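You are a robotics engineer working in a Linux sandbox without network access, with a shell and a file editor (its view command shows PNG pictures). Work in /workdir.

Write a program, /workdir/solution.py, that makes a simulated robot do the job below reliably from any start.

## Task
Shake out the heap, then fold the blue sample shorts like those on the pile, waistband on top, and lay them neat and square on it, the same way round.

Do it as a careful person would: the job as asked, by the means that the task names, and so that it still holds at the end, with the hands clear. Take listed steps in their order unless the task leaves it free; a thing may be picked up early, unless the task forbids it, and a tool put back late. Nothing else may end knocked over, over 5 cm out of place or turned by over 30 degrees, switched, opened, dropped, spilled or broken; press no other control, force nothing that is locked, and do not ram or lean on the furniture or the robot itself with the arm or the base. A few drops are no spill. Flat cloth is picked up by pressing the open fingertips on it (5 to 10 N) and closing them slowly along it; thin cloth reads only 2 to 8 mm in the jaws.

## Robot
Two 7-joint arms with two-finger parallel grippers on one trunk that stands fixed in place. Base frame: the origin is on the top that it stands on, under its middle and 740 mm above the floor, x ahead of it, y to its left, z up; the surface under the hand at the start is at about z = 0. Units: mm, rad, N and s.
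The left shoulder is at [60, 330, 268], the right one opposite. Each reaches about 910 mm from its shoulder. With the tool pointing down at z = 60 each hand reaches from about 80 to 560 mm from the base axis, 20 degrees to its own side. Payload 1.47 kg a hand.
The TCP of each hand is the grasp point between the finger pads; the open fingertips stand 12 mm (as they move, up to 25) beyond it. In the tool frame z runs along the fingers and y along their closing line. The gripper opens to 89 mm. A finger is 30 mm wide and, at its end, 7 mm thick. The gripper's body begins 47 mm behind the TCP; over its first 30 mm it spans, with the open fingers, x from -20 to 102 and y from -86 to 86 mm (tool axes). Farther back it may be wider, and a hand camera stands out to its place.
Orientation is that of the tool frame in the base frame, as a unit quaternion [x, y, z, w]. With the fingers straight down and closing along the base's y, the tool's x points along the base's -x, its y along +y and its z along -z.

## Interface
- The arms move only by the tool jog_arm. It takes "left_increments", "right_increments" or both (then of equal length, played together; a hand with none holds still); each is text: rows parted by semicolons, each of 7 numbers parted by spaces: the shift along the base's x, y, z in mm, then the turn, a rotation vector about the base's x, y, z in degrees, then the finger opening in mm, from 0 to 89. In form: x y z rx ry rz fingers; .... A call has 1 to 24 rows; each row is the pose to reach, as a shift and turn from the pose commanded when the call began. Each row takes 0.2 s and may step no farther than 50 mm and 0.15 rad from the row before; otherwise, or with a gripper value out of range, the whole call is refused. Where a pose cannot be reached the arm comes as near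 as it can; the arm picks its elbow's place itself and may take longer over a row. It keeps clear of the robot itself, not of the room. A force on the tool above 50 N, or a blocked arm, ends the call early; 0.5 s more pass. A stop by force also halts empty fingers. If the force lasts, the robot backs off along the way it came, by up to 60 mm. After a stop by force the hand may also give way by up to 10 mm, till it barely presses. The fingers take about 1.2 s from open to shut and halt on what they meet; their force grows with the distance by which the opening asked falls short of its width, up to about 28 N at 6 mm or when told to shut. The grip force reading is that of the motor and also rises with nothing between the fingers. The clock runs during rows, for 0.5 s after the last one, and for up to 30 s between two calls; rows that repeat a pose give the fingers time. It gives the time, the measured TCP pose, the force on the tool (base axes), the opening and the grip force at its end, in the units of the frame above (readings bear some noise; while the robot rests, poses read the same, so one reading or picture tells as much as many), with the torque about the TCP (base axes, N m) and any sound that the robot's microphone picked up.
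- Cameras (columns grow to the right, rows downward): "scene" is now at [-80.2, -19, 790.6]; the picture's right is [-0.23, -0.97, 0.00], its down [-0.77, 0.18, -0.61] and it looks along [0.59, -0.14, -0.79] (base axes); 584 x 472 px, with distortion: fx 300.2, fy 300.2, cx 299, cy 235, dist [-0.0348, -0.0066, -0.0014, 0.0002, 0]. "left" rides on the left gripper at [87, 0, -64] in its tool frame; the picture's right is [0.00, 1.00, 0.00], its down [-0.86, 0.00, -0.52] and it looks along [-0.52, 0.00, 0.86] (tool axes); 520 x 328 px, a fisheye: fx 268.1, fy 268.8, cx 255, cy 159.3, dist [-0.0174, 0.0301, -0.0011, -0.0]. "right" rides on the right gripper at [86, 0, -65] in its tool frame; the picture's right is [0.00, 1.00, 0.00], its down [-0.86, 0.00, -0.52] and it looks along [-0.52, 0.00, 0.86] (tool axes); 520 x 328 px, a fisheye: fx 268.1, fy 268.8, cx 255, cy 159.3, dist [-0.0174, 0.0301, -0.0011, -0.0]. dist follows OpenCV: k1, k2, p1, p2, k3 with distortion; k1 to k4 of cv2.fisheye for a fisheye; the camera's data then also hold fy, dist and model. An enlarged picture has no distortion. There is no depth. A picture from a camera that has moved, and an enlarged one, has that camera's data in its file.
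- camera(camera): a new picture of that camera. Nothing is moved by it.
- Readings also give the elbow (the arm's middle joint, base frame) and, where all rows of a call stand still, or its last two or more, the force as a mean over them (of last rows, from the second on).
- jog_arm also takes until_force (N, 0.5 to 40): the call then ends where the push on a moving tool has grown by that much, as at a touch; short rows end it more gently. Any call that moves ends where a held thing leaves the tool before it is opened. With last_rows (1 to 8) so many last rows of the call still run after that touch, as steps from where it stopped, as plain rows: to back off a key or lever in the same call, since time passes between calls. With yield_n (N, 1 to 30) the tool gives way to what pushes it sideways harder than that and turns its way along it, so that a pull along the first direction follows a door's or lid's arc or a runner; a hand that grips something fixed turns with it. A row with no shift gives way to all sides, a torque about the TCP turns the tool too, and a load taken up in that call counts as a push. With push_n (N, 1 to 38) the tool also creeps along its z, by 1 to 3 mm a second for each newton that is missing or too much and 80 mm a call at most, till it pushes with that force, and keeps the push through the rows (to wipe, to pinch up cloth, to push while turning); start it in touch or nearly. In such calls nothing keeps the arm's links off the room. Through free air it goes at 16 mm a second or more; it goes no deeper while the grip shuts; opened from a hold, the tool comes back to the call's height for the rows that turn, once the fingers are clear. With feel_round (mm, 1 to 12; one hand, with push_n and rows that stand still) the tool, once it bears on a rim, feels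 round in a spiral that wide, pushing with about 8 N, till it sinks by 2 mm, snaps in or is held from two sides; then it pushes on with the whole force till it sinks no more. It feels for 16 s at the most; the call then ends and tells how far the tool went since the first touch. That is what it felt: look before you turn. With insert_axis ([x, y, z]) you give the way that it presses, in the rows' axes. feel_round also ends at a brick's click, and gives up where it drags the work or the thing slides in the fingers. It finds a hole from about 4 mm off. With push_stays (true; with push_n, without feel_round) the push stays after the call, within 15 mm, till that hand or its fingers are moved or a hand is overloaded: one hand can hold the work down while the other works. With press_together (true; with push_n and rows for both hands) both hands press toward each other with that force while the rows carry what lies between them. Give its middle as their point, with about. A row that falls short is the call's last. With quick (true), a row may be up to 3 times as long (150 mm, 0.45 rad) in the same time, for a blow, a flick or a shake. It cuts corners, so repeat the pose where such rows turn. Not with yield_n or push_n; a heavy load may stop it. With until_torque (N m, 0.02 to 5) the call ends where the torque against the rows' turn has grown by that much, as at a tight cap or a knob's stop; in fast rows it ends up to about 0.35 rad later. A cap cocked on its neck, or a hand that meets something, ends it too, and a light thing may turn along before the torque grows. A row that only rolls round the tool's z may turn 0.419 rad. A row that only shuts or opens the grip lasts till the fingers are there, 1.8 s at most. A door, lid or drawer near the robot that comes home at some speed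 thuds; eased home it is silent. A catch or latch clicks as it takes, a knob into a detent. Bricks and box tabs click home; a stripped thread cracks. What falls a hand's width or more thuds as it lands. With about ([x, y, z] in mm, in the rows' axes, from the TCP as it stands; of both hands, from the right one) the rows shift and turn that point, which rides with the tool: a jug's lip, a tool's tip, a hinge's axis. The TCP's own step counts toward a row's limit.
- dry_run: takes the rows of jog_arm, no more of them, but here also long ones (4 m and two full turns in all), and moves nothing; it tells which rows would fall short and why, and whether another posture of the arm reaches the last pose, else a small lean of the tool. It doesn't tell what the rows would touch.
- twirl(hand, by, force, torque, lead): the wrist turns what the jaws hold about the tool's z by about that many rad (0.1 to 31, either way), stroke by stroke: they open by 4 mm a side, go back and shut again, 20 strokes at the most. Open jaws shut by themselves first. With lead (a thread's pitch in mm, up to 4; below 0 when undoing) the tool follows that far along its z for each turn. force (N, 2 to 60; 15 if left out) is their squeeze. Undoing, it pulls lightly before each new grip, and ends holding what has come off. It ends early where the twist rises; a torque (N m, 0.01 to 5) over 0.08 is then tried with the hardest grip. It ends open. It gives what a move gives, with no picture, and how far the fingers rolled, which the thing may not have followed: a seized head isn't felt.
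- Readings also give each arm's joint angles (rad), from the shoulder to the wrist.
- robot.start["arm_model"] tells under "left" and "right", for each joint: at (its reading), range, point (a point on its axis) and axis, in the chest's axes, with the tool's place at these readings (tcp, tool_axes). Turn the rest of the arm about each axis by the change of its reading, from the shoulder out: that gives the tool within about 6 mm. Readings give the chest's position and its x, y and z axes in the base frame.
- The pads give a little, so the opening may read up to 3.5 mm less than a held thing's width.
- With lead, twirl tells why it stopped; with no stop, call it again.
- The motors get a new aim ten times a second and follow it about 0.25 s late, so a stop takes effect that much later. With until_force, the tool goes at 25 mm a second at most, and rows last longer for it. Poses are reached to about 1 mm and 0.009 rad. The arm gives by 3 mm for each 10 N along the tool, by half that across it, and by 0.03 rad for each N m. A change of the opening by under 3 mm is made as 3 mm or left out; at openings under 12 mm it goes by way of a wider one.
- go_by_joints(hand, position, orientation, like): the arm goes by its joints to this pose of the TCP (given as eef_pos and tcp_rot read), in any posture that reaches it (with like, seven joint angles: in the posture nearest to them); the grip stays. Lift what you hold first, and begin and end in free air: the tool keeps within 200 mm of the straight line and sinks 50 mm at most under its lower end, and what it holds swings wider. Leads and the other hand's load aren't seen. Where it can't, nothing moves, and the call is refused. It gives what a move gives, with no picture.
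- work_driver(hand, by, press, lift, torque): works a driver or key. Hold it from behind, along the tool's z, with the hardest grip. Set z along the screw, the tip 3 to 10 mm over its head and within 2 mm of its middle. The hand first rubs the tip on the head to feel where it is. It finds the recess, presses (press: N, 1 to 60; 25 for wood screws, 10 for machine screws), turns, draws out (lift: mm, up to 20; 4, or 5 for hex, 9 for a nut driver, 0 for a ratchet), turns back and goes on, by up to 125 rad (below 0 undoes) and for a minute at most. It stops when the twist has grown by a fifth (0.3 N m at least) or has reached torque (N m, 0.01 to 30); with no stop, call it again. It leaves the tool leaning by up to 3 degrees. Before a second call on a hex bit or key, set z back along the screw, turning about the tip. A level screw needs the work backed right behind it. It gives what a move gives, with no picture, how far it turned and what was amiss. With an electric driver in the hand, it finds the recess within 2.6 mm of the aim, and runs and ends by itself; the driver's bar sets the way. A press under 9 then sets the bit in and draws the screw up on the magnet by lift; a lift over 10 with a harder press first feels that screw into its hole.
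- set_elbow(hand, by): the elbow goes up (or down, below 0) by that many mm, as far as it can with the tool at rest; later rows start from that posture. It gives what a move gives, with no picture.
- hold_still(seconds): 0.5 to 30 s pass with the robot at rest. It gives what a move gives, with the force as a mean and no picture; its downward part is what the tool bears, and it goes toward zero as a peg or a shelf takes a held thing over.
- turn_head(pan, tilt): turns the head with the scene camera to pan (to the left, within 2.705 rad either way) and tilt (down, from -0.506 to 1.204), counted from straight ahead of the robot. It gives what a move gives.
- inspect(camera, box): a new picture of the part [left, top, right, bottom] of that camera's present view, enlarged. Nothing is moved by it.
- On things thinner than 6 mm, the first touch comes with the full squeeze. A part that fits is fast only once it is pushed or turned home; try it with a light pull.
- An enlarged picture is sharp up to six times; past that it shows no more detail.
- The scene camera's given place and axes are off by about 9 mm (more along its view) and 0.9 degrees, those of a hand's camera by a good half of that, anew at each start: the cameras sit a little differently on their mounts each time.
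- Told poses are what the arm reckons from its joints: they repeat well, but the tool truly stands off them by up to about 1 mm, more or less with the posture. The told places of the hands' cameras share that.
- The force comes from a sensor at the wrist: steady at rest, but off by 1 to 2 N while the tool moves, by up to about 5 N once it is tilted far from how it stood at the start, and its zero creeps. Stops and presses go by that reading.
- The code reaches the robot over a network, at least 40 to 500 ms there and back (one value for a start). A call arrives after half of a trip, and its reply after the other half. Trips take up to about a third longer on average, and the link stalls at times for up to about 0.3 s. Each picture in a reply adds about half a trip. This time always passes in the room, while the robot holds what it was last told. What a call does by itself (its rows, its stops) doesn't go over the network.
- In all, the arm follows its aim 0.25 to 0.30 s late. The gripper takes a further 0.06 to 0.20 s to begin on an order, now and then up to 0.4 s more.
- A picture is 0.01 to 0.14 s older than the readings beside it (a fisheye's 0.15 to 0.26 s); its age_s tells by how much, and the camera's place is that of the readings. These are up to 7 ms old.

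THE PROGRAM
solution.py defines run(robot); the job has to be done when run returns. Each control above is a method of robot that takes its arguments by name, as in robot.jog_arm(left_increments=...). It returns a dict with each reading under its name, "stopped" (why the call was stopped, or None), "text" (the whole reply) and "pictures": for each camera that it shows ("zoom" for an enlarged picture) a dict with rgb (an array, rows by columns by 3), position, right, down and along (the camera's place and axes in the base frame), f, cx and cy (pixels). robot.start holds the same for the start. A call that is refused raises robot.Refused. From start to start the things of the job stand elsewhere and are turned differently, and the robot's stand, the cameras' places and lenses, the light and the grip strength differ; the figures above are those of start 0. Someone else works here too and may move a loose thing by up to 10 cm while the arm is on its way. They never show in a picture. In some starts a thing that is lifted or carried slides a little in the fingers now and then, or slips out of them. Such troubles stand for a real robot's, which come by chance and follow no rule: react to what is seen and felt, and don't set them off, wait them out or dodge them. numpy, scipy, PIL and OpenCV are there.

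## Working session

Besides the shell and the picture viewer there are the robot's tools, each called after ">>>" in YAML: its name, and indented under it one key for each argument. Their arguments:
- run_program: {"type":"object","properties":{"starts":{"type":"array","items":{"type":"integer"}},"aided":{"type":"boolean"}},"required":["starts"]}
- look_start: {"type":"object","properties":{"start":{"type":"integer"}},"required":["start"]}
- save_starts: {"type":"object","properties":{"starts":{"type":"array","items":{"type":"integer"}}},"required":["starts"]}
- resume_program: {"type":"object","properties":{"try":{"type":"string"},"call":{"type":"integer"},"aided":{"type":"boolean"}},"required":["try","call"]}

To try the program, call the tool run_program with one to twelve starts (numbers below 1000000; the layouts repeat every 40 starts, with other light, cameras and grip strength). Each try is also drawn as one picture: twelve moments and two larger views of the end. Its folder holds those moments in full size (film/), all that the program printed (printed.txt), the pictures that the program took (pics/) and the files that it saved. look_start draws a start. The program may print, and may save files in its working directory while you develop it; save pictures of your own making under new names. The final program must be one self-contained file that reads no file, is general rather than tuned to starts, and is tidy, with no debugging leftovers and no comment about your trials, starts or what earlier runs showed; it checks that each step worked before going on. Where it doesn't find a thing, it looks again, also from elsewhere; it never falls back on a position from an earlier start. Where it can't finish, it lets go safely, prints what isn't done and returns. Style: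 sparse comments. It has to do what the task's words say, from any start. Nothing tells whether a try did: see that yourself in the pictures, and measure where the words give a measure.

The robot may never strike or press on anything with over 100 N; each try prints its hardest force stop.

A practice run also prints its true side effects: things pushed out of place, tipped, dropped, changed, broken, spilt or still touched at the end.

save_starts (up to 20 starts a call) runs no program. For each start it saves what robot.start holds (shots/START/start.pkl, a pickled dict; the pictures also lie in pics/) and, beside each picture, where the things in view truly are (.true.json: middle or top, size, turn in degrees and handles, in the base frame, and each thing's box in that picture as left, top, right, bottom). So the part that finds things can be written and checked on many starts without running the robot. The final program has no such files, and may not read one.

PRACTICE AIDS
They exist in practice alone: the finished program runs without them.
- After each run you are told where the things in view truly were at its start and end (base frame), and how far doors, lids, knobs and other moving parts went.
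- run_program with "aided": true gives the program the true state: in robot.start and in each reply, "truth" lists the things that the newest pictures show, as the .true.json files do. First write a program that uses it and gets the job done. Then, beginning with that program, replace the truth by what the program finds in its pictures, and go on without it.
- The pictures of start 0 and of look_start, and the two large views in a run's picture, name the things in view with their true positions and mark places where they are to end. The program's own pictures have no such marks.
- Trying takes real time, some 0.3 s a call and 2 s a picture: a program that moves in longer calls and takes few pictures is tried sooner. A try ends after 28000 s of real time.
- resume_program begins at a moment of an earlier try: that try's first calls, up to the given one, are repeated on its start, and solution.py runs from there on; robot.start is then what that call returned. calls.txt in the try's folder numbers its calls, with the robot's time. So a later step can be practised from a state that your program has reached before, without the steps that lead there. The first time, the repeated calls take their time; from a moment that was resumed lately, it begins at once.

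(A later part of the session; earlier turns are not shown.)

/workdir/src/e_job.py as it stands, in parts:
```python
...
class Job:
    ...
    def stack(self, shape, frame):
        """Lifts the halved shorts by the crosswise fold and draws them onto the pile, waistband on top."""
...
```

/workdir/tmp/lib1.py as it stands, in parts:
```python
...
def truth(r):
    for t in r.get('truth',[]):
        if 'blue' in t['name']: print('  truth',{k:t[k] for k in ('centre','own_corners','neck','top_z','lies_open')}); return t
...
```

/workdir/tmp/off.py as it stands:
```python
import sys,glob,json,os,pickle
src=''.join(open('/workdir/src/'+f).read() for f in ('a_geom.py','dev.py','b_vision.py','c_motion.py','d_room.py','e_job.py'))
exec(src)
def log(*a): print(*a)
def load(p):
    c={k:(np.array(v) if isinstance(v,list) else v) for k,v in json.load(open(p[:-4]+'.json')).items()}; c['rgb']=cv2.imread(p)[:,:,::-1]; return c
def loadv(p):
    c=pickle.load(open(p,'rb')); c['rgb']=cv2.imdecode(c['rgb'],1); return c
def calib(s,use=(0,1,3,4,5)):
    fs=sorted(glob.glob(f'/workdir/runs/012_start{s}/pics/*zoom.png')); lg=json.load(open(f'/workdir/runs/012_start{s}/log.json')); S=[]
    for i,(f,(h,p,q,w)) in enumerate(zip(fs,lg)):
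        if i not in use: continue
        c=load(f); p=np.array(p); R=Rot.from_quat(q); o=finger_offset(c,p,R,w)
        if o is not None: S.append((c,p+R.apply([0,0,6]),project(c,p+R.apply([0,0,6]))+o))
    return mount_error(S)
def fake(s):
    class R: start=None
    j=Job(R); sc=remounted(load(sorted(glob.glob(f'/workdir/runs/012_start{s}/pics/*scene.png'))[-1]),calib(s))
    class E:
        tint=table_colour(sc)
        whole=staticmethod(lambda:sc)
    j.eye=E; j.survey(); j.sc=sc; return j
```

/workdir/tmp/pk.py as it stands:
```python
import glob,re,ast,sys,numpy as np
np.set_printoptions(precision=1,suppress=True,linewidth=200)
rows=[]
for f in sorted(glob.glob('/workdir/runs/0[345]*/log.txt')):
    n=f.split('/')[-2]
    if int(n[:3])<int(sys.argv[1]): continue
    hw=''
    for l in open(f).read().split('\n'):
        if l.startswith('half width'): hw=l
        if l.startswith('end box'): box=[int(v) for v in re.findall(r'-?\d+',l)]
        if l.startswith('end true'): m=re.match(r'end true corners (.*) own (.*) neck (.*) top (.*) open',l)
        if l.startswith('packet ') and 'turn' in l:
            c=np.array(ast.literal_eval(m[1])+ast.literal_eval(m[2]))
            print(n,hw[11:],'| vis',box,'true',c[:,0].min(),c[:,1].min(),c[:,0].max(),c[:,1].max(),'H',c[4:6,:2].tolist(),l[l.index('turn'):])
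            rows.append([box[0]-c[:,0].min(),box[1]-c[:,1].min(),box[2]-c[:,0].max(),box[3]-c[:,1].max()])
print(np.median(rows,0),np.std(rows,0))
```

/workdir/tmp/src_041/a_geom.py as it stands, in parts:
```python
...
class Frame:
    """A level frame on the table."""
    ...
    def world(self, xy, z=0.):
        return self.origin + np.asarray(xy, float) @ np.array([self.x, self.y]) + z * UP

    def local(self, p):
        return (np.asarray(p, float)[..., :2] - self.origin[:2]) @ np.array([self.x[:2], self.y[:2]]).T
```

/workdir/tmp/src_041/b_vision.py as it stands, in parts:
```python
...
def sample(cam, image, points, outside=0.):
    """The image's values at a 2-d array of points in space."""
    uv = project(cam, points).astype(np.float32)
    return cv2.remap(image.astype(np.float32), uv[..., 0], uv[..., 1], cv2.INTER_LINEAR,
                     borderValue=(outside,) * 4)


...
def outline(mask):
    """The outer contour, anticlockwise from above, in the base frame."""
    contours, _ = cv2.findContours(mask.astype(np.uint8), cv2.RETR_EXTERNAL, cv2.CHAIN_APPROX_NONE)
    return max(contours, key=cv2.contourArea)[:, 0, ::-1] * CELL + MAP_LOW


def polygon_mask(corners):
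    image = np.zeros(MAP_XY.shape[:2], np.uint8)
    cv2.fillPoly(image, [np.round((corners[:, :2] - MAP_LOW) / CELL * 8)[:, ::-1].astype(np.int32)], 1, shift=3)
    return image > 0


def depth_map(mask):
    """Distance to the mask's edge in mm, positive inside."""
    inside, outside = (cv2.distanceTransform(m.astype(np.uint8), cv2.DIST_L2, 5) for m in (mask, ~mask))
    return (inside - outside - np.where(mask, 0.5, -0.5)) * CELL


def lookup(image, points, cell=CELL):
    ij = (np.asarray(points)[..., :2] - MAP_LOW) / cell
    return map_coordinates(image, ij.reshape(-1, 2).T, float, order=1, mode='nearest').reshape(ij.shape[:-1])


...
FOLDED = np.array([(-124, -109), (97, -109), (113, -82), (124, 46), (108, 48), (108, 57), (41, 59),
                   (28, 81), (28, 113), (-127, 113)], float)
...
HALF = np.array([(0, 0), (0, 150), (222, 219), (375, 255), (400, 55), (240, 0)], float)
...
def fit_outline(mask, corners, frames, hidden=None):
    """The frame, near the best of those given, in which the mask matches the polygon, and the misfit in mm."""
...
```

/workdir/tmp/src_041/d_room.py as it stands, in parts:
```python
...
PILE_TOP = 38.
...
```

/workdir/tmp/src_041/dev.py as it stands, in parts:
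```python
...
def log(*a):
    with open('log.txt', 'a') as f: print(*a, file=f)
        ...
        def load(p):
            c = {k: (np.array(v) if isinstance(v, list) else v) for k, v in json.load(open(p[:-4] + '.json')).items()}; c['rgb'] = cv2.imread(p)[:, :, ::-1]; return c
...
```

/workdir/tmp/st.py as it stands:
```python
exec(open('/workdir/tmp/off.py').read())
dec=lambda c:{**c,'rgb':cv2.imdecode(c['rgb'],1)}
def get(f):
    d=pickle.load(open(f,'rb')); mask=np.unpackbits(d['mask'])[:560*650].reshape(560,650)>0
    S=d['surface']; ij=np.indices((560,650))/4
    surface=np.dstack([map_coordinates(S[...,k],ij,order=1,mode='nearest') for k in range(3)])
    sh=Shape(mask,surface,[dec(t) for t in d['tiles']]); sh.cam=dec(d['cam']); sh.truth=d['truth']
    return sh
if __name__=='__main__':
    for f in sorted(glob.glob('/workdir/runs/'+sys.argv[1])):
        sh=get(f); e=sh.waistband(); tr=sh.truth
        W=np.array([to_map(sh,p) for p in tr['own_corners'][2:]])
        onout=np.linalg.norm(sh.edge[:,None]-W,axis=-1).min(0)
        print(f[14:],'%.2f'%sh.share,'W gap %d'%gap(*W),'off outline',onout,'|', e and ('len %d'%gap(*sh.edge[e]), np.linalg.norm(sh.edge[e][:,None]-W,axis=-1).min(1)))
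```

View /workdir/tmp/a.jpg

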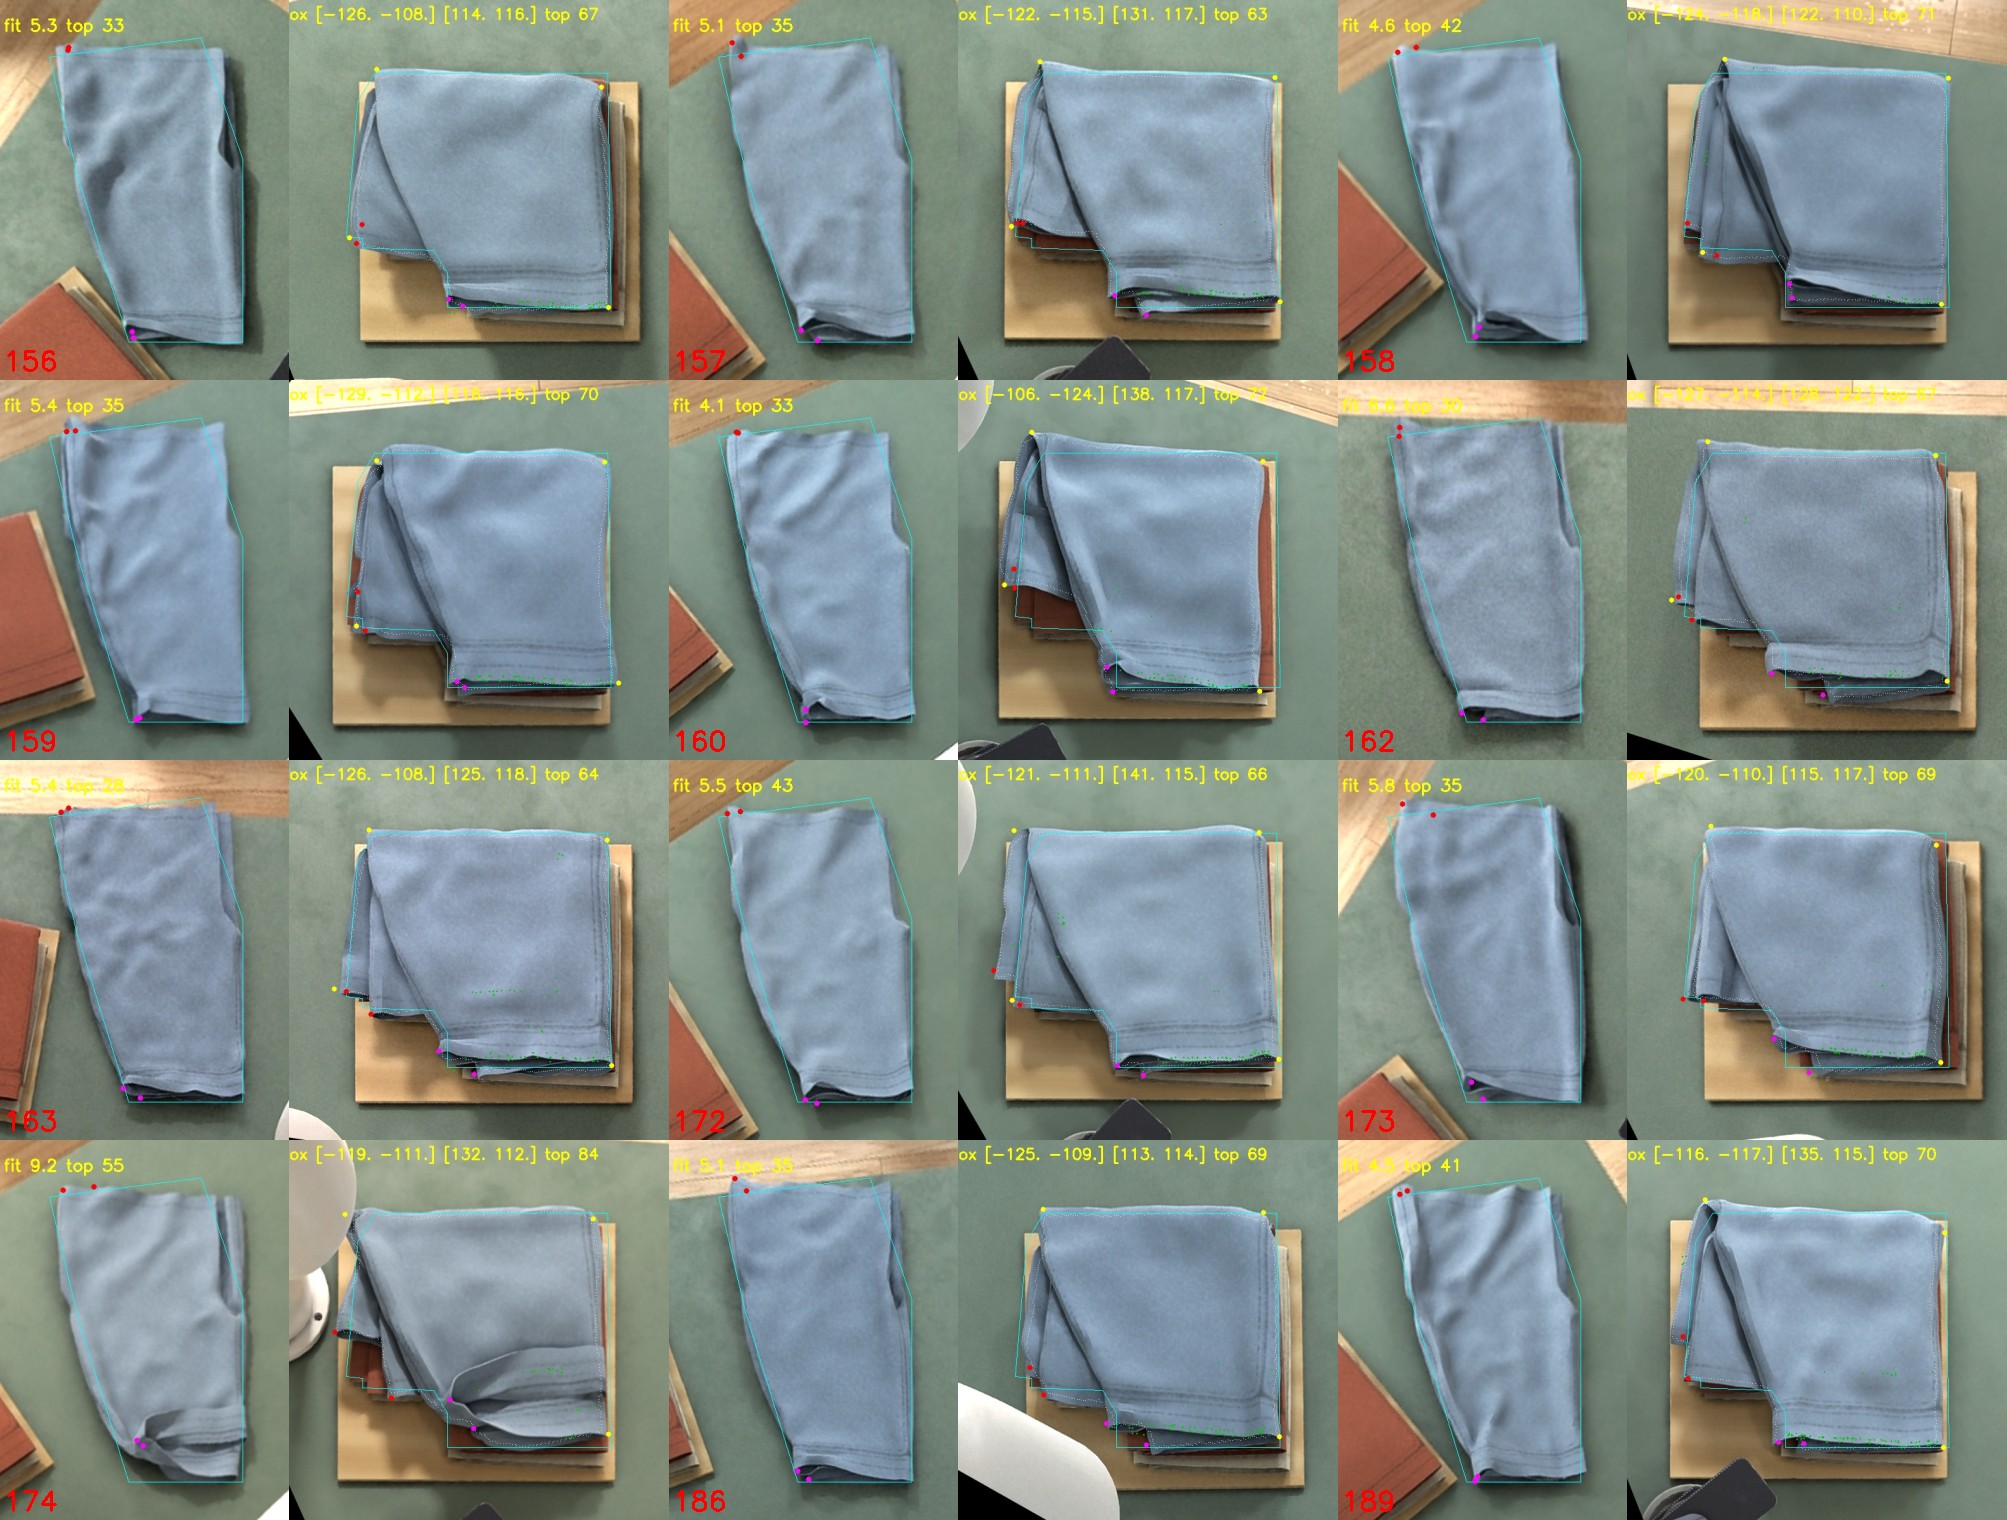

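```bash
cd /workdir && cat > tmp/cr.py <<'E'
exec(open('/workdir/tmp/st.py').read().split("if __name__")[0])
from concurrent.futures import ProcessPoolExecutor
def one(f):
    d=pickle.load(open(f,'rb')); pile=Frame(*d['pile']); sh=get(f)
    frame,mis=fit_outline(sh.mask,FOLDED,[pile])
    g=np.stack(np.mgrid[-100:0:1.,-80:80:1.],-1)
    grey=np.log(sh.cam['rgb'].sum(-1,dtype=np.float32)+10)
    im=sample(sh.cam,grey,frame.world(g,PILE_TOP+15))
    im=cv2.GaussianBlur(im,(0,0),2)
    gx,gy=np.gradient(im); G=np.hypot(gx,gy)
    w=frame.local(sh.waist); band=((np.abs(w[:,1]-105)<22)&(w[:,0]<30)).sum() if len(w) else 0
    return '%s crease p99 %.3f max %.3f band %d other %d top %s'%(f[14:],np.percentile(G,99),G.max(),band,len(w)-band,sh.truth and sh.truth['top_z'])
def two(f):
    d=pickle.load(open(f,'rb')); frame=Frame(*d['frame']); mask=np.unpackbits(d['mask'])[:560*650].reshape(560,650)>0
    dm=depth_map(mask); e=outline(mask)
    return '%s W %.0f  M %.0f H %.0f astray %.0f true W %s'%(f[14:],*(-lookup(dm,frame.world([(0,150),(0,0),(375,255)]))),-lookup(depth_map(polygon_mask(frame.world(HALF))),e).min(),d['truth'] and frame.local(d['truth']['own_corners'][2:]).round().tolist())
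if __name__=='__main__':
    fs=lambda k:[f for b in ('036','037','041','044') for f in sorted(glob.glob(f'/workdir/runs/{b}*/v*_{k}.pkl'))]
    with ProcessPoolExecutor(8) as ex:
        for r in ex.map(one,fs('end')): print(r)
        for r in ex.map(two,fs('half')): print(r)
E
nproc; timeout 570 python3 tmp/cr.py
```

```text
2
036_start120/v24_end.pkl crease p99 0.018 max 0.024 band 109 other 51 top 74.0
036_start123/v16_end.pkl crease p99 0.024 max 0.033 band 165 other 63 top 74.0
036_start124/v16_end.pkl crease p99 0.022 max 0.037 band 88 other 5 top 73.0
036_start125/v16_end.pkl crease p99 0.084 max 0.192 band 125 other 17 top 78.0
036_start126/v29_end.pkl crease p99 0.033 max 0.070 band 74 other 43 top 72.0
036_start128/v18_end.pkl crease p99 0.022 max 0.028 band 127 other 87 top 70.0
036_start129/v16_end.pkl crease p99 0.040 max 0.061 band 116 other 31 top 67.0
036_start130/v18_end.pkl crease p99 0.026 max 0.033 band 244 other 27 top 71.0
037_start132/v24_end.pkl crease p99 0.032 max 0.050 band 119 other 150 top 72.0
037_start135/v28_end.pkl crease p99 0.019 max 0.032 band 174 other 0 top 74.0
037_start136/v32_end.pkl crease p99 0.023 max 0.030 band 157 other 42 top 72.0
037_start137/v20_end.pkl crease p99 0.021 max 0.028 band 222 other 39 top 71.0
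037_start138/v24_end.pkl crease p99 0.026 max 0.211 band 53 other 153 top 75.0
037_start139/v20_end.pkl crease p99 0.020 max 0.031 band 114 other 13 top 71.0
037_start140/v16_end.pkl crease p99 0.095 max 0.275 band 7 other 92 top 68.0
037_start141/v24_end.pkl crease p99 0.039 max 0.148 band 14 other 135 top 70.0
037_start142/v32_end.pkl crease p99 0.023 max 0.034 band 135 other 8 top 75.0
037_start143/v24_end.pkl crease p99 0.276 max 0.484 band 53 other 18 top 80.0
041_start144/v17_end.pkl crease p99 0.039 max 0.061 band 80 other 55 top 68.0
041_start144/v34_end.pkl crease p99 0.031 max 0.054 band 117 other 3 top 67.0
041_start145/v17_end.pkl crease p99 0.022 max 0.034 band 162 other 6 top 67.0
041_start146/v26_end.pkl crease p99 0.032 max 0.040 band 109 other 8 top 70.0
041_start147/v17_end.pkl crease p99 0.025 max 0.041 band 211 other 33 top 69.0
041_start148/v17_end.pkl crease p99 0.030 max 0.041 band 188 other 23 top 73.0
041_start150/v18_end.pkl crease p99 0.024 max 0.036 band 85 other 80 top 74.0
041_start151/v17_end.pkl crease p99 0.033 max 0.068 band 151 other 30 top 70.0
041_start152/v23_end.pkl crease p99 0.071 max 0.100 band 76 other 11 top 68.0
041_start153/v29_end.pkl crease p99 0.023 max 0.036 band 106 other 1 top 65.0
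041_start155/v20_end.pkl crease p99 0.022 max 0.030 band 198 other 41 top 66.0
044_start156/v17_end.pkl crease p99 0.025 max 0.034 band 149 other 3 top 67.0
044_start157/v21_end.pkl crease p99 0.040 max 0.091 band 168 other 12 top 63.0
044_start158/v28_end.pkl crease p99 0.025 max 0.032 band 70 other 18 top 71.0
044_start159/v19_end.pkl crease p99 0.018 max 0.029 band 206 other 1 top 70.0
044_start160/v17_end.pkl crease p99 0.021 max 0.029 band 143 other 24 top 72.0
044_start162/v21_end.pkl crease p99 0.030 max 0.067 band 90 other 22 top 67.0
044_start163/v39_end.pkl crease p99 0.025 max 0.029 band 145 other 66 top 64.0
044_start172/v17_end.pkl crease p99 0.019 max 0.034 band 160 other 37 top 66.0
044_start173/v31_end.pkl crease p99 0.021 max 0.031 band 174 other 13 top 69.0
044_start174/v21_end.pkl crease p99 0.106 max 0.199 band 13 other 71 top 84.0
044_start186/v17_end.pkl crease p99 0.025 max 0.043 band 192 other 16 top 69.0
044_start189/v17_end.pkl crease p99 0.018 max 0.030 band 221 other 39 top 70.0
036_start120/v23_half.pkl W 7  M 6 H 20 astray 30 true W [[6.0, 138.0], [10.0, 144.0]]
036_start121/v15_half.pkl W 11  M 17 H 79 astray 102 true W [[66.0, 161.0], [-4.0, 130.0]]
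036_start123/v15_half.pkl W 22  M 2 H 16 astray 19 true W [[14.0, 135.0], [40.0, 120.0]]
036_start124/v15_half.pkl W 11  M 3 H 13 astray 23 true W [[2.0, 132.0], [20.0, 141.0]]
036_start125/v15_half.pkl W 14  M 9 H 19 astray 31 true W [[5.0, 124.0], [5.0, 137.0]]
036_start126/v28_half.pkl W 6  M 3 H 14 astray 33 true W [[4.0, 143.0], [11.0, 125.0]]
036_start127/v19_half.pkl W 17  M 7 H 28 astray 104 true W [[11.0, 117.0], [-33.0, 104.0]]
036_start128/v17_half.pkl W 17  M 2 H 10 astray 15 true W [[6.0, 147.0], [3.0, 131.0]]
036_start129/v15_half.pkl W 6  M 8 H 10 astray 24 true W [[6.0, 107.0], [8.0, 139.0]]
036_start130/v17_half.pkl W 11  M 8 H 16 astray 15 true W [[-2.0, 129.0], [12.0, 151.0]]
036_start131/v15_half.pkl W 12  M 2 H 11 astray 31 true W [[14.0, 141.0], [26.0, 139.0]]
037_start132/v23_half.pkl W 9  M -1 H 6 astray 19 true W [[10.0, 134.0], [13.0, 139.0]]
037_start135/v27_half.pkl W 10  M 1 H 16 astray 19 true W [[18.0, 147.0], [8.0, 147.0]]
037_start136/v31_half.pkl W 12  M 1 H 11 astray 25 true W [[5.0, 134.0], [13.0, 145.0]]
037_start137/v19_half.pkl W 12  M 1 H 13 astray 28 true W [[9.0, 139.0], [5.0, 142.0]]
037_start138/v23_half.pkl W 9  M 1 H 9 astray 27 true W [[11.0, 141.0], [11.0, 137.0]]
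037_start139/v19_half.pkl W 12  M 2 H 10 astray 24 true W [[8.0, 146.0], [4.0, 136.0]]
037_start140/v15_half.pkl W 11  M 1 H 6 astray 25 true W [[19.0, 150.0], [3.0, 137.0]]
037_start141/v23_half.pkl W 14  M -0 H 9 astray 22 true W [[16.0, 147.0], [9.0, 138.0]]
037_start142/v31_half.pkl W 14  M 2 H 13 astray 22 true W [[8.0, 143.0], [16.0, 145.0]]
037_start143/v23_half.pkl W 9  M 1 H 6 astray 24 true W [[8.0, 144.0], [24.0, 122.0]]
041_start144/v15_half.pkl W 9  M -1 H 17 astray 23 true W [[6.0, 139.0], [6.0, 131.0]]
041_start144/v32_half.pkl W 12  M 2 H 7 astray 19 true W [[7.0, 140.0], [9.0, 138.0]]
041_start145/v15_half.pkl W 8  M 2 H 16 astray 20 true W [[3.0, 142.0], [2.0, 132.0]]
041_start146/v24_half.pkl W 17  M 2 H 14 astray 23 true W [[8.0, 136.0], [16.0, 131.0]]
041_start147/v15_half.pkl W 5  M 5 H 7 astray 29 true W [[3.0, 139.0], [5.0, 149.0]]
041_start148/v15_half.pkl W 7  M 11 H 8 astray 24 true W [[-5.0, 125.0], [5.0, 145.0]]
041_start150/v16_half.pkl W 9  M -5 H 15 astray 23 true W [[14.0, 143.0], [11.0, 127.0]]
041_start151/v15_half.pkl W 10  M -1 H 9 astray 19 true W [[12.0, 135.0], [5.0, 117.0]]
041_start152/v21_half.pkl W 20  M 3 H 12 astray 24 true W [[8.0, 136.0], [18.0, 144.0]]
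041_start153/v16_half.pkl W 24  M 5 H 13 astray 54 true W [[16.0, 141.0], [48.0, 78.0]]
041_start153/v27_half.pkl W 9  M 1 H 9 astray 19 true W [[23.0, 141.0], [12.0, 133.0]]
041_start154/v15_half.pkl W 14  M 4 H 9 astray 46 true W [[6.0, 132.0], [11.0, 134.0]]
041_start155/v18_half.pkl W 9  M 4 H 14 astray 28 true W [[-0.0, 131.0], [11.0, 142.0]]
044_start156/v15_half.pkl W 8  M 1 H 12 astray 23 true W [[5.0, 144.0], [13.0, 146.0]]
044_start157/v19_half.pkl W 16  M 6 H 13 astray 25 true W [[2.0, 125.0], [15.0, 145.0]]
044_start158/v26_half.pkl W 9  M -1 H 9 astray 18 true W [[7.0, 139.0], [19.0, 134.0]]
044_start159/v17_half.pkl W 7  M -3 H 14 astray 27 true W [[3.0, 140.0], [5.0, 136.0]]
044_start160/v15_half.pkl W 6  M 6 H 12 astray 15 true W [[-2.0, 139.0], [16.0, 139.0]]
044_start162/v19_half.pkl W 15  M 8 H 5 astray 23 true W [[3.0, 129.0], [12.0, 156.0]]
044_start163/v15_half.pkl W 12  M -1 H 14 astray 61 true W [[9.0, 127.0], [11.0, 142.0]]
044_start163/v37_half.pkl W 9  M 5 H 4 astray 29 true W [[5.0, 135.0], [17.0, 157.0]]
044_start172/v15_half.pkl W 11  M 9 H 11 astray 14 true W [[-3.0, 126.0], [3.0, 141.0]]
044_start173/v29_half.pkl W 11  M 2 H 15 astray 19 true W [[3.0, 128.0], [26.0, 144.0]]
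044_start174/v19_half.pkl W 33  M 9 H 12 astray 40 true W [[48.0, 131.0], [54.0, 140.0]]
044_start186/v15_half.pkl W 10  M -1 H 11 astray 29 true W [[3.0, 136.0], [14.0, 150.0]]
044_start189/v15_half.pkl W 8  M 8 H 6 astray 19 true W [[7.0, 136.0], [0.0, 140.0]]
```

```bash
cd /workdir && python3 tmp/pk.py 37 | head -n -1 | python3 -c "
import sys,re,numpy as np
R=[]
for l in sys.stdin:
    n=[float(v) for v in re.findall(r'-?\d+\.?\d*',l.replace('_start',' '))]
    b,s,outer,widest,slant,vx0,vy0,vx1,vy1,tx0,ty0,tx1,ty1=n[:13]
    R.append((b,s%40 in (2,3,4,6,7,10,13,15,22,26,32,35,36),outer,widest,slant,(vx0+tx0)/2+(0 if b<44 else -3),(vx1+tx1)/2+(0 if b<44 else -3),vy0,vy1,n[-1]))
R=np.array(R,float); np.set_printoptions(precision=2,suppress=True,linewidth=200)
R=R[R[:,0]>40]
for name,y in (('xmin',R[:,5]),('xmax',R[:,6]),('width',R[:,6]-R[:,5]),('ymin',R[:,7]),('ymax',R[:,8]),('turn',R[:,9])):
    print(name,'A %.1f+-%.1f B %.1f+-%.1f'%(y[R[:,1]==0].mean(),y[R[:,1]==0].std(),y[R[:,1]==1].mean(),y[R[:,1]==1].std()))
    for cols in ([3],[2],[4],[3,4],[1,3,4]):
        X=np.column_stack([np.ones(len(R)),R[:,cols]-R[:,cols].mean(0)]); c=np.linalg.lstsq(X,y,rcond=None)[0]; print('    ',cols,c,'%.1f'%(y-X@c).std())
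print(R[:,2:5].mean(0))
"
```

```text
xmin A -126.7+-5.7 B -128.4+-2.8
     [3] [-127.28    0.14] 4.7
     [2] [-127.28    0.08] 4.9
     [4] [-127.28   -0.81] 4.8
     [3, 4] [-127.28    0.1    -0.25] 4.7
     [1, 3, 4] [-127.28   -4.82    0.07   -1.18] 4.3
xmax A 122.5+-8.4 B 117.3+-9.0
     [3] [120.72   0.4 ] 8.0
     [2] [120.72   0.47] 8.0
     [4] [120.72  -1.88] 8.4
     [3, 4] [120.72   1.02   3.86] 7.7
     [1, 3, 4] [120.72 -12.84   0.94   1.37] 5.8
width A 249.2+-8.0 B 245.7+-8.5
     [3] [248.     0.26] 7.9
     [2] [248.     0.39] 7.7
     [4] [248.    -1.07] 8.1
     [3, 4] [248.     0.92   4.1 ] 7.6
     [1, 3, 4] [248.    -8.02   0.87   2.55] 6.9
ymin A -114.2+-3.4 B -110.2+-2.1
     [3] [-112.83    0.08] 3.5
     [2] [-112.83    0.15] 3.3
     [4] [-112.83   -0.6 ] 3.4
     [3, 4] [-112.83   -0.15   -1.42] 3.4
     [1, 3, 4] [-112.83    3.95   -0.12   -0.66] 3.0
ymax A 113.5+-3.7 B 117.4+-3.5
     [3] [114.83   0.16] 3.7
     [2] [114.83   0.22] 3.6
     [4] [114.83  -0.73] 3.9
     [3, 4] [114.83   0.47   1.92] 3.6
     [1, 3, 4] [114.83   3.77   0.5    2.65] 3.3
turn A -0.6+-1.7 B -1.1+-1.4
     [3] [-0.75  0.02] 1.6
     [2] [-0.75  0.05] 1.6
     [4] [-0.75 -0.17] 1.6
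     [3, 4] [-0.75 -0.03 -0.33] 1.6
     [1, 3, 4] [-0.75 -1.27 -0.04 -0.57] 1.5
[218.04 235.26   6.38]
```

```bash
cd /workdir && python3 - <<'E'
import cv2,numpy as np
fs='036_start125/v16 037_start138/v24 037_start140/v16 037_start141/v24 037_start143/v24 041_start152/v23 044_start157/v21 036_start129/v16'.split()
ims=[]
for f in fs:
    im=cv2.resize(cv2.imread(f'runs/{f}_end.jpg')[40:600,40:600],(480,480),interpolation=cv2.INTER_AREA); cv2.putText(im,f[9:12],(3,470),0,1,(0,0,255),2); ims.append(im)
cv2.imwrite('tmp/a.jpg',np.vstack([np.hstack(ims[:4]),np.hstack(ims[4:])]),[1,92])
E
```

```text
(no output)
```

View /workdir/tmp/a.jpg

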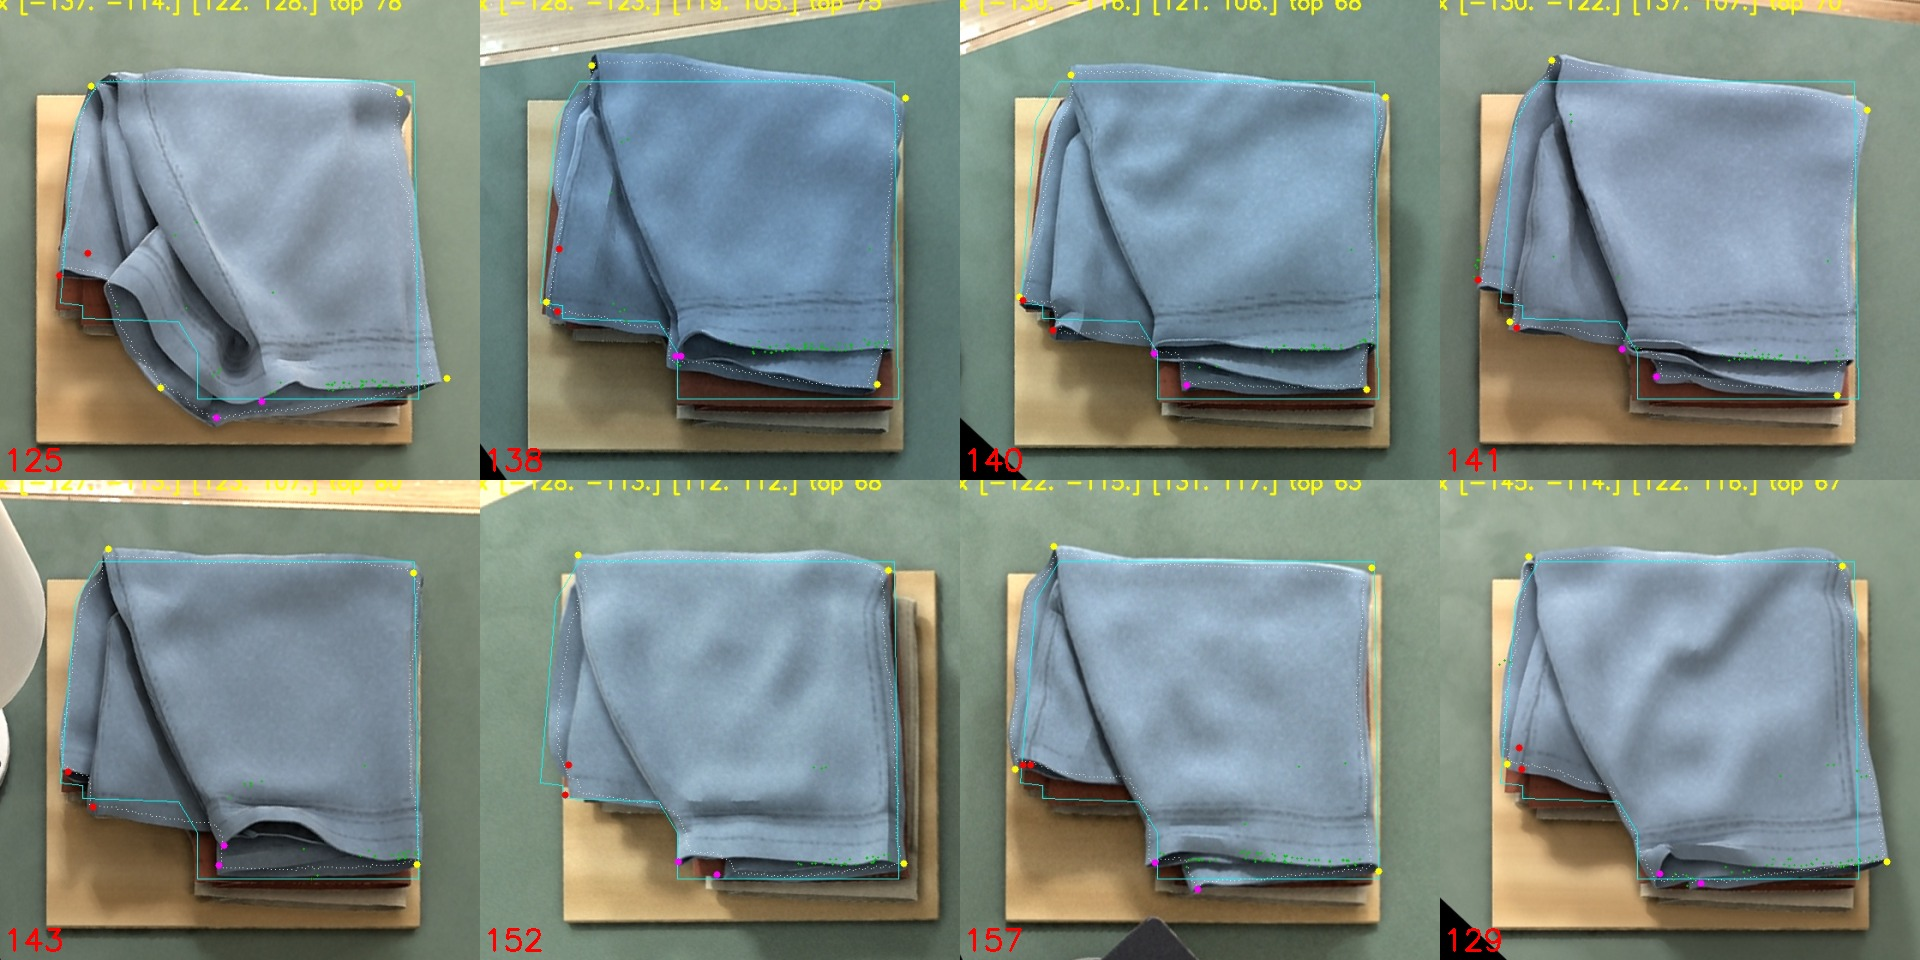

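```bash
cd /workdir && grep -n -E "^(TIP|HANG|l t[4-7][0-9]\.|r t[4-7][0-9]\.)" runs/044_start157/log.txt | cut -c1-120 | head -30; ls runs/044_start157 | head -24; python3 - <<'E'
import pickle,glob,cv2,numpy as np
f=sorted(glob.glob('/workdir/runs/044_start157/v*_tip.pkl'))[0]
d=pickle.load(open(f,'rb')); print(f,d['top'],d['holder'],len(d['views']))
np.set_printoptions(precision=0,suppress=True)
ims=[]
for (c,t),s in zip(d['views'],d['sights']):
    print(np.array(c['position']),s,t and t['own_corners'])
    ims.append(cv2.imdecode(c['rgb'],1)[...,::-1])
ims=ims[:8]
h=cv2.resize(cv2.imread(sorted(glob.glob('/workdir/runs/044_start157/v*_hang.jpg'))[0]),(520,520))[:328]
ims.append(h)
while len(ims)%3: ims.append(0*h)
cv2.imwrite('/workdir/tmp/a.jpg',np.vstack([np.hstack(ims[i:i+3]) for i in range(0,len(ims),3)]))
E
```

```text
39:r t43.2 [ 574. -165.   32.] err [2. 1. 1.] face 11 [0. 0.] F [-0.  0. 10.] w 10.1 g 25.4 q 0.2 0.5 0.2 2.0 -0.1 0.7 0
40:r t44.7 [ 576. -165.  220.] err [-3. -1. -6.] face 11 [0. 0.] F [ 0.  0. -1.] w 9.7 g 23.7 q 0.1 0.2 0.2 1.8 -0.0 1.1
42:r t48.4 [430. -70. 750.] err [ 1.  1. -2.] face -90 [41. 29.] F [ 0.  0. -2.] w 8.7 g 22.3 q 0.1 -0.2 0.3 1.0 0.2 1.4
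43:r t51.5 [431. -69. 748.] err [-2. -0.  2.] face -90 [41. 29.] F [ 0.  0. -2.] w 8.7 g 22.5 q 0.1 -0.2 0.4 1.0 0.2 1.4
44:l t53.4 [560. 190. 380.] err [-0.  0.  1.] face 90 [ -0. -70.] F [-0. -0.  0.] w 88.7 g 0.0 q -0.1 0.1 -0.1 1.8 1.2 1
46:HANG -- 360 105 49 148
47:l t55.2 [560. 115. 410.] err [ 0. -1. -0.] face 90 [  1. -70.] F [ 0. -1.  0.] w 88.7 g 0.0 q -0.0 0.1 -0.0 1.8 1.2 1
49:l t57.0 [560. 115. 479.] err [ 0.  1. -0.] face 90 [  0. -70.] F [ 0. -1.  0.] w 88.7 g 0.0 q -0.0 0.1 -0.0 1.7 1.2 1
51:l t58.5 [560. 115. 512.] err [0. 0. 1.] face 90 [  0. -70.] F [-0. -1. -0.] w 88.7 g 0.1 q -0.0 0.1 -0.0 1.6 1.2 1.6 
53:l t60.1 [560. 115. 477.] err [ 0. -1. -1.] face 90 [ -1. -70.] F [ 0. -1.  0.] w 88.7 g 0.0 q -0.0 0.1 -0.0 1.7 1.2 1
55:l t61.8 [560. 115. 544.] err [-0.  0. -0.] face 90 [  0. -70.] F [ 0. -1.  0.] w 88.7 g 0.2 q -0.0 0.1 -0.0 1.5 1.2 1
57:l t63.4 [560. 115. 508.] err [ 0. -0.  0.] face 90 [  0. -70.] F [ 0. -1.  0.] w 88.7 g 0.1 q -0.0 0.1 -0.0 1.6 1.2 1
59:l t65.0 [560. 115. 472.] err [0. 0. 0.] face 90 [  0. -70.] F [ 0. -1.  0.] w 88.7 g 0.0 q -0.0 0.1 -0.0 1.7 1.2 1.5 
61:l t66.5 [560. 115. 436.] err [ 0.  0. -1.] face 90 [  0. -70.] F [ 0. -1.  0.] w 88.7 g 0.1 q -0.0 0.1 -0.0 1.8 1.2 1
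63:TIP None
65:l t68.4 [560. 116. 435.] err [-0. -0.  0.] face 90 [  0. -70.] F [ 0. -1.  1.] w 50.0 g 0.2 q -0.0 0.1 -0.0 1.8 1.2 1
66:l t70.8 [450. 420. 380.] err [ 0. -0.  1.] face 13 [-0.  0.] F [-0. -0.  0.] w 88.7 g 0.1 q -0.1 -0.2 -0.1 1.9 -0.0 1
67:r t71.8 [430. -70. 750.] err [ 0. -0.  0.] face -90 [41. 29.] F [ 0.  0. -2.] w 8.7 g 22.5 q 0.1 -0.2 0.4 1.0 0.2 1.4
69:r t77.4 [ 415. -155.  288.] err [0. 0. 0.] face 26 [-8. -4.] F [ 0.  0. -1.] w 8.4 g 20.7 q 0.3 -0.2 0.2 2.0 0.0 1.4 
70:r t78.9 [ 415. -155.  110.] err [ 1. -0.  1.] face 26 [ 0. -0.] F [0. 0. 0.] w 8.0 g 20.9 q 0.3 -0.1 0.2 2.5 0.0 0.7 
88:HANG -- 338 182 164 232
101:TIP right views 9 L 339 est-true H [ 3. -4. -0.] off [17. 52.] second W [-24.  60. 105.] swing [4. 3. 0.]
111:HANG H- 279 7 226 61 21
121:HANG H- 22 504 474 337
134:TIP left views 9 L 508 est-true H [ 3. -3. -4.] off [ 13. -20.] second W [-78.  27.  30.] swing [ 3. 17.  0.]
144:HANG HH 426 5 10 348 341
186:HANG WW 250 391 378 13 14
calls.txt
film
film.png
job.pkl
log.txt
pics
printed.txt
solution.py
v01_lie.jpg
v01_lie.pkl
v02_lie.jpg
v02_lie.pkl
v03_hang.jpg
v04_tip.pkl
v05_lie.jpg
v05_lie.pkl
v06_hang.jpg
v07_tip.pkl
v08_at.jpg
v09_hang.jpg
v10_hang.jpg
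v11_tip.pkl
v12_at.jpg
v13_hang.jpg
/workdir/runs/044_start157/v04_tip.pkl [429.8 -69.6 750.3] right 8
[560. 204. 350.] [333. -70. 419.] [[424.0, 49.0, 389.0], [428.0, -50.0, 645.0], [457.0, -45.0, 701.0], [521.0, -36.0, 601.0]]
[560. 205. 419.] [374. -70. 452.] [[420.0, 39.0, 388.0], [428.0, -51.0, 645.0], [457.0, -45.0, 701.0], [522.0, -36.0, 602.0]]
[560. 205. 453.] [319. -70. 417.] [[417.0, 43.0, 389.0], [428.0, -51.0, 645.0], [457.0, -45.0, 701.0], [521.0, -36.0, 601.0]]
[560. 204. 416.] [382. -70. 484.] [[418.0, 46.0, 389.0], [428.0, -51.0, 645.0], [457.0, -45.0, 701.0], [521.0, -36.0, 601.0]]
[560. 205. 484.] [294. -70. 448.] [[417.0, 46.0, 389.0], [428.0, -51.0, 645.0], [457.0, -45.0, 701.0], [521.0, -36.0, 601.0]]
[560. 204. 448.] [321. -70. 412.] [[418.0, 43.0, 389.0], [428.0, -51.0, 645.0], [457.0, -45.0, 701.0], [521.0, -37.0, 601.0]]
[560. 205. 412.] [326. -70. 376.] [[417.0, 43.0, 389.0], [428.0, -51.0, 645.0], [457.0, -45.0, 701.0], [521.0, -37.0, 601.0]]
[560. 205. 376.] [328. -70. 399.] [[418.0, 43.0, 389.0], [428.0, -51.0, 645.0], [457.0, -45.0, 701.0], [521.0, -37.0, 601.0]]
```

View /workdir/tmp/a.jpg

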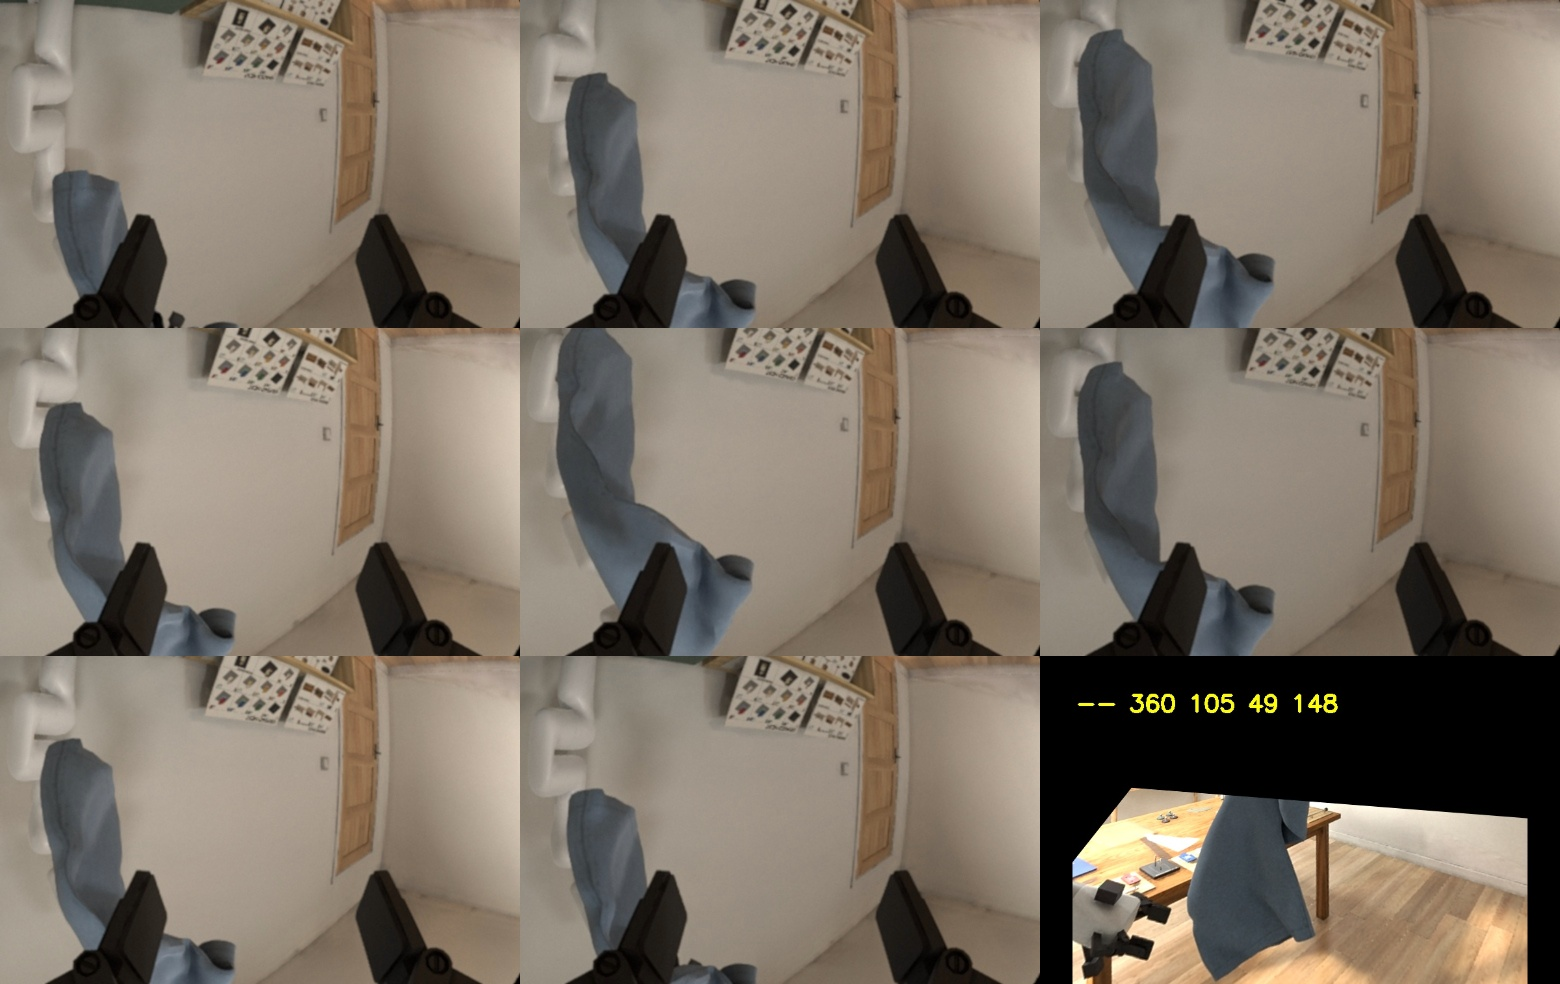

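```bash
cd /workdir; ls; cat build.sh; wc -l src/*.py; cat tmp/ed.py
```

```text
__pycache__
build.sh
pics
runs
shots
solution.py
src
start0
tmp
#!/bin/bash
# usage: build.sh [extra files...]  (dev build)
cd /workdir; cat src/a_geom.py src/dev.py src/b_vision.py src/c_motion.py src/d_room.py src/e_job.py "$@" > solution.py; python3 -m py_compile solution.py
   75 src/a_geom.py
  428 src/b_vision.py
  333 src/c_motion.py
  127 src/d_room.py
  166 src/dev.py
  526 src/e_job.py
 1655 total
def sub(p, pairs):
    s=open(p).read()
    for a,b in pairs:
        assert s.count(a)==1, (p, a, s.count(a))
        s=s.replace(a,b)
    open(p,'w').write(s)
```

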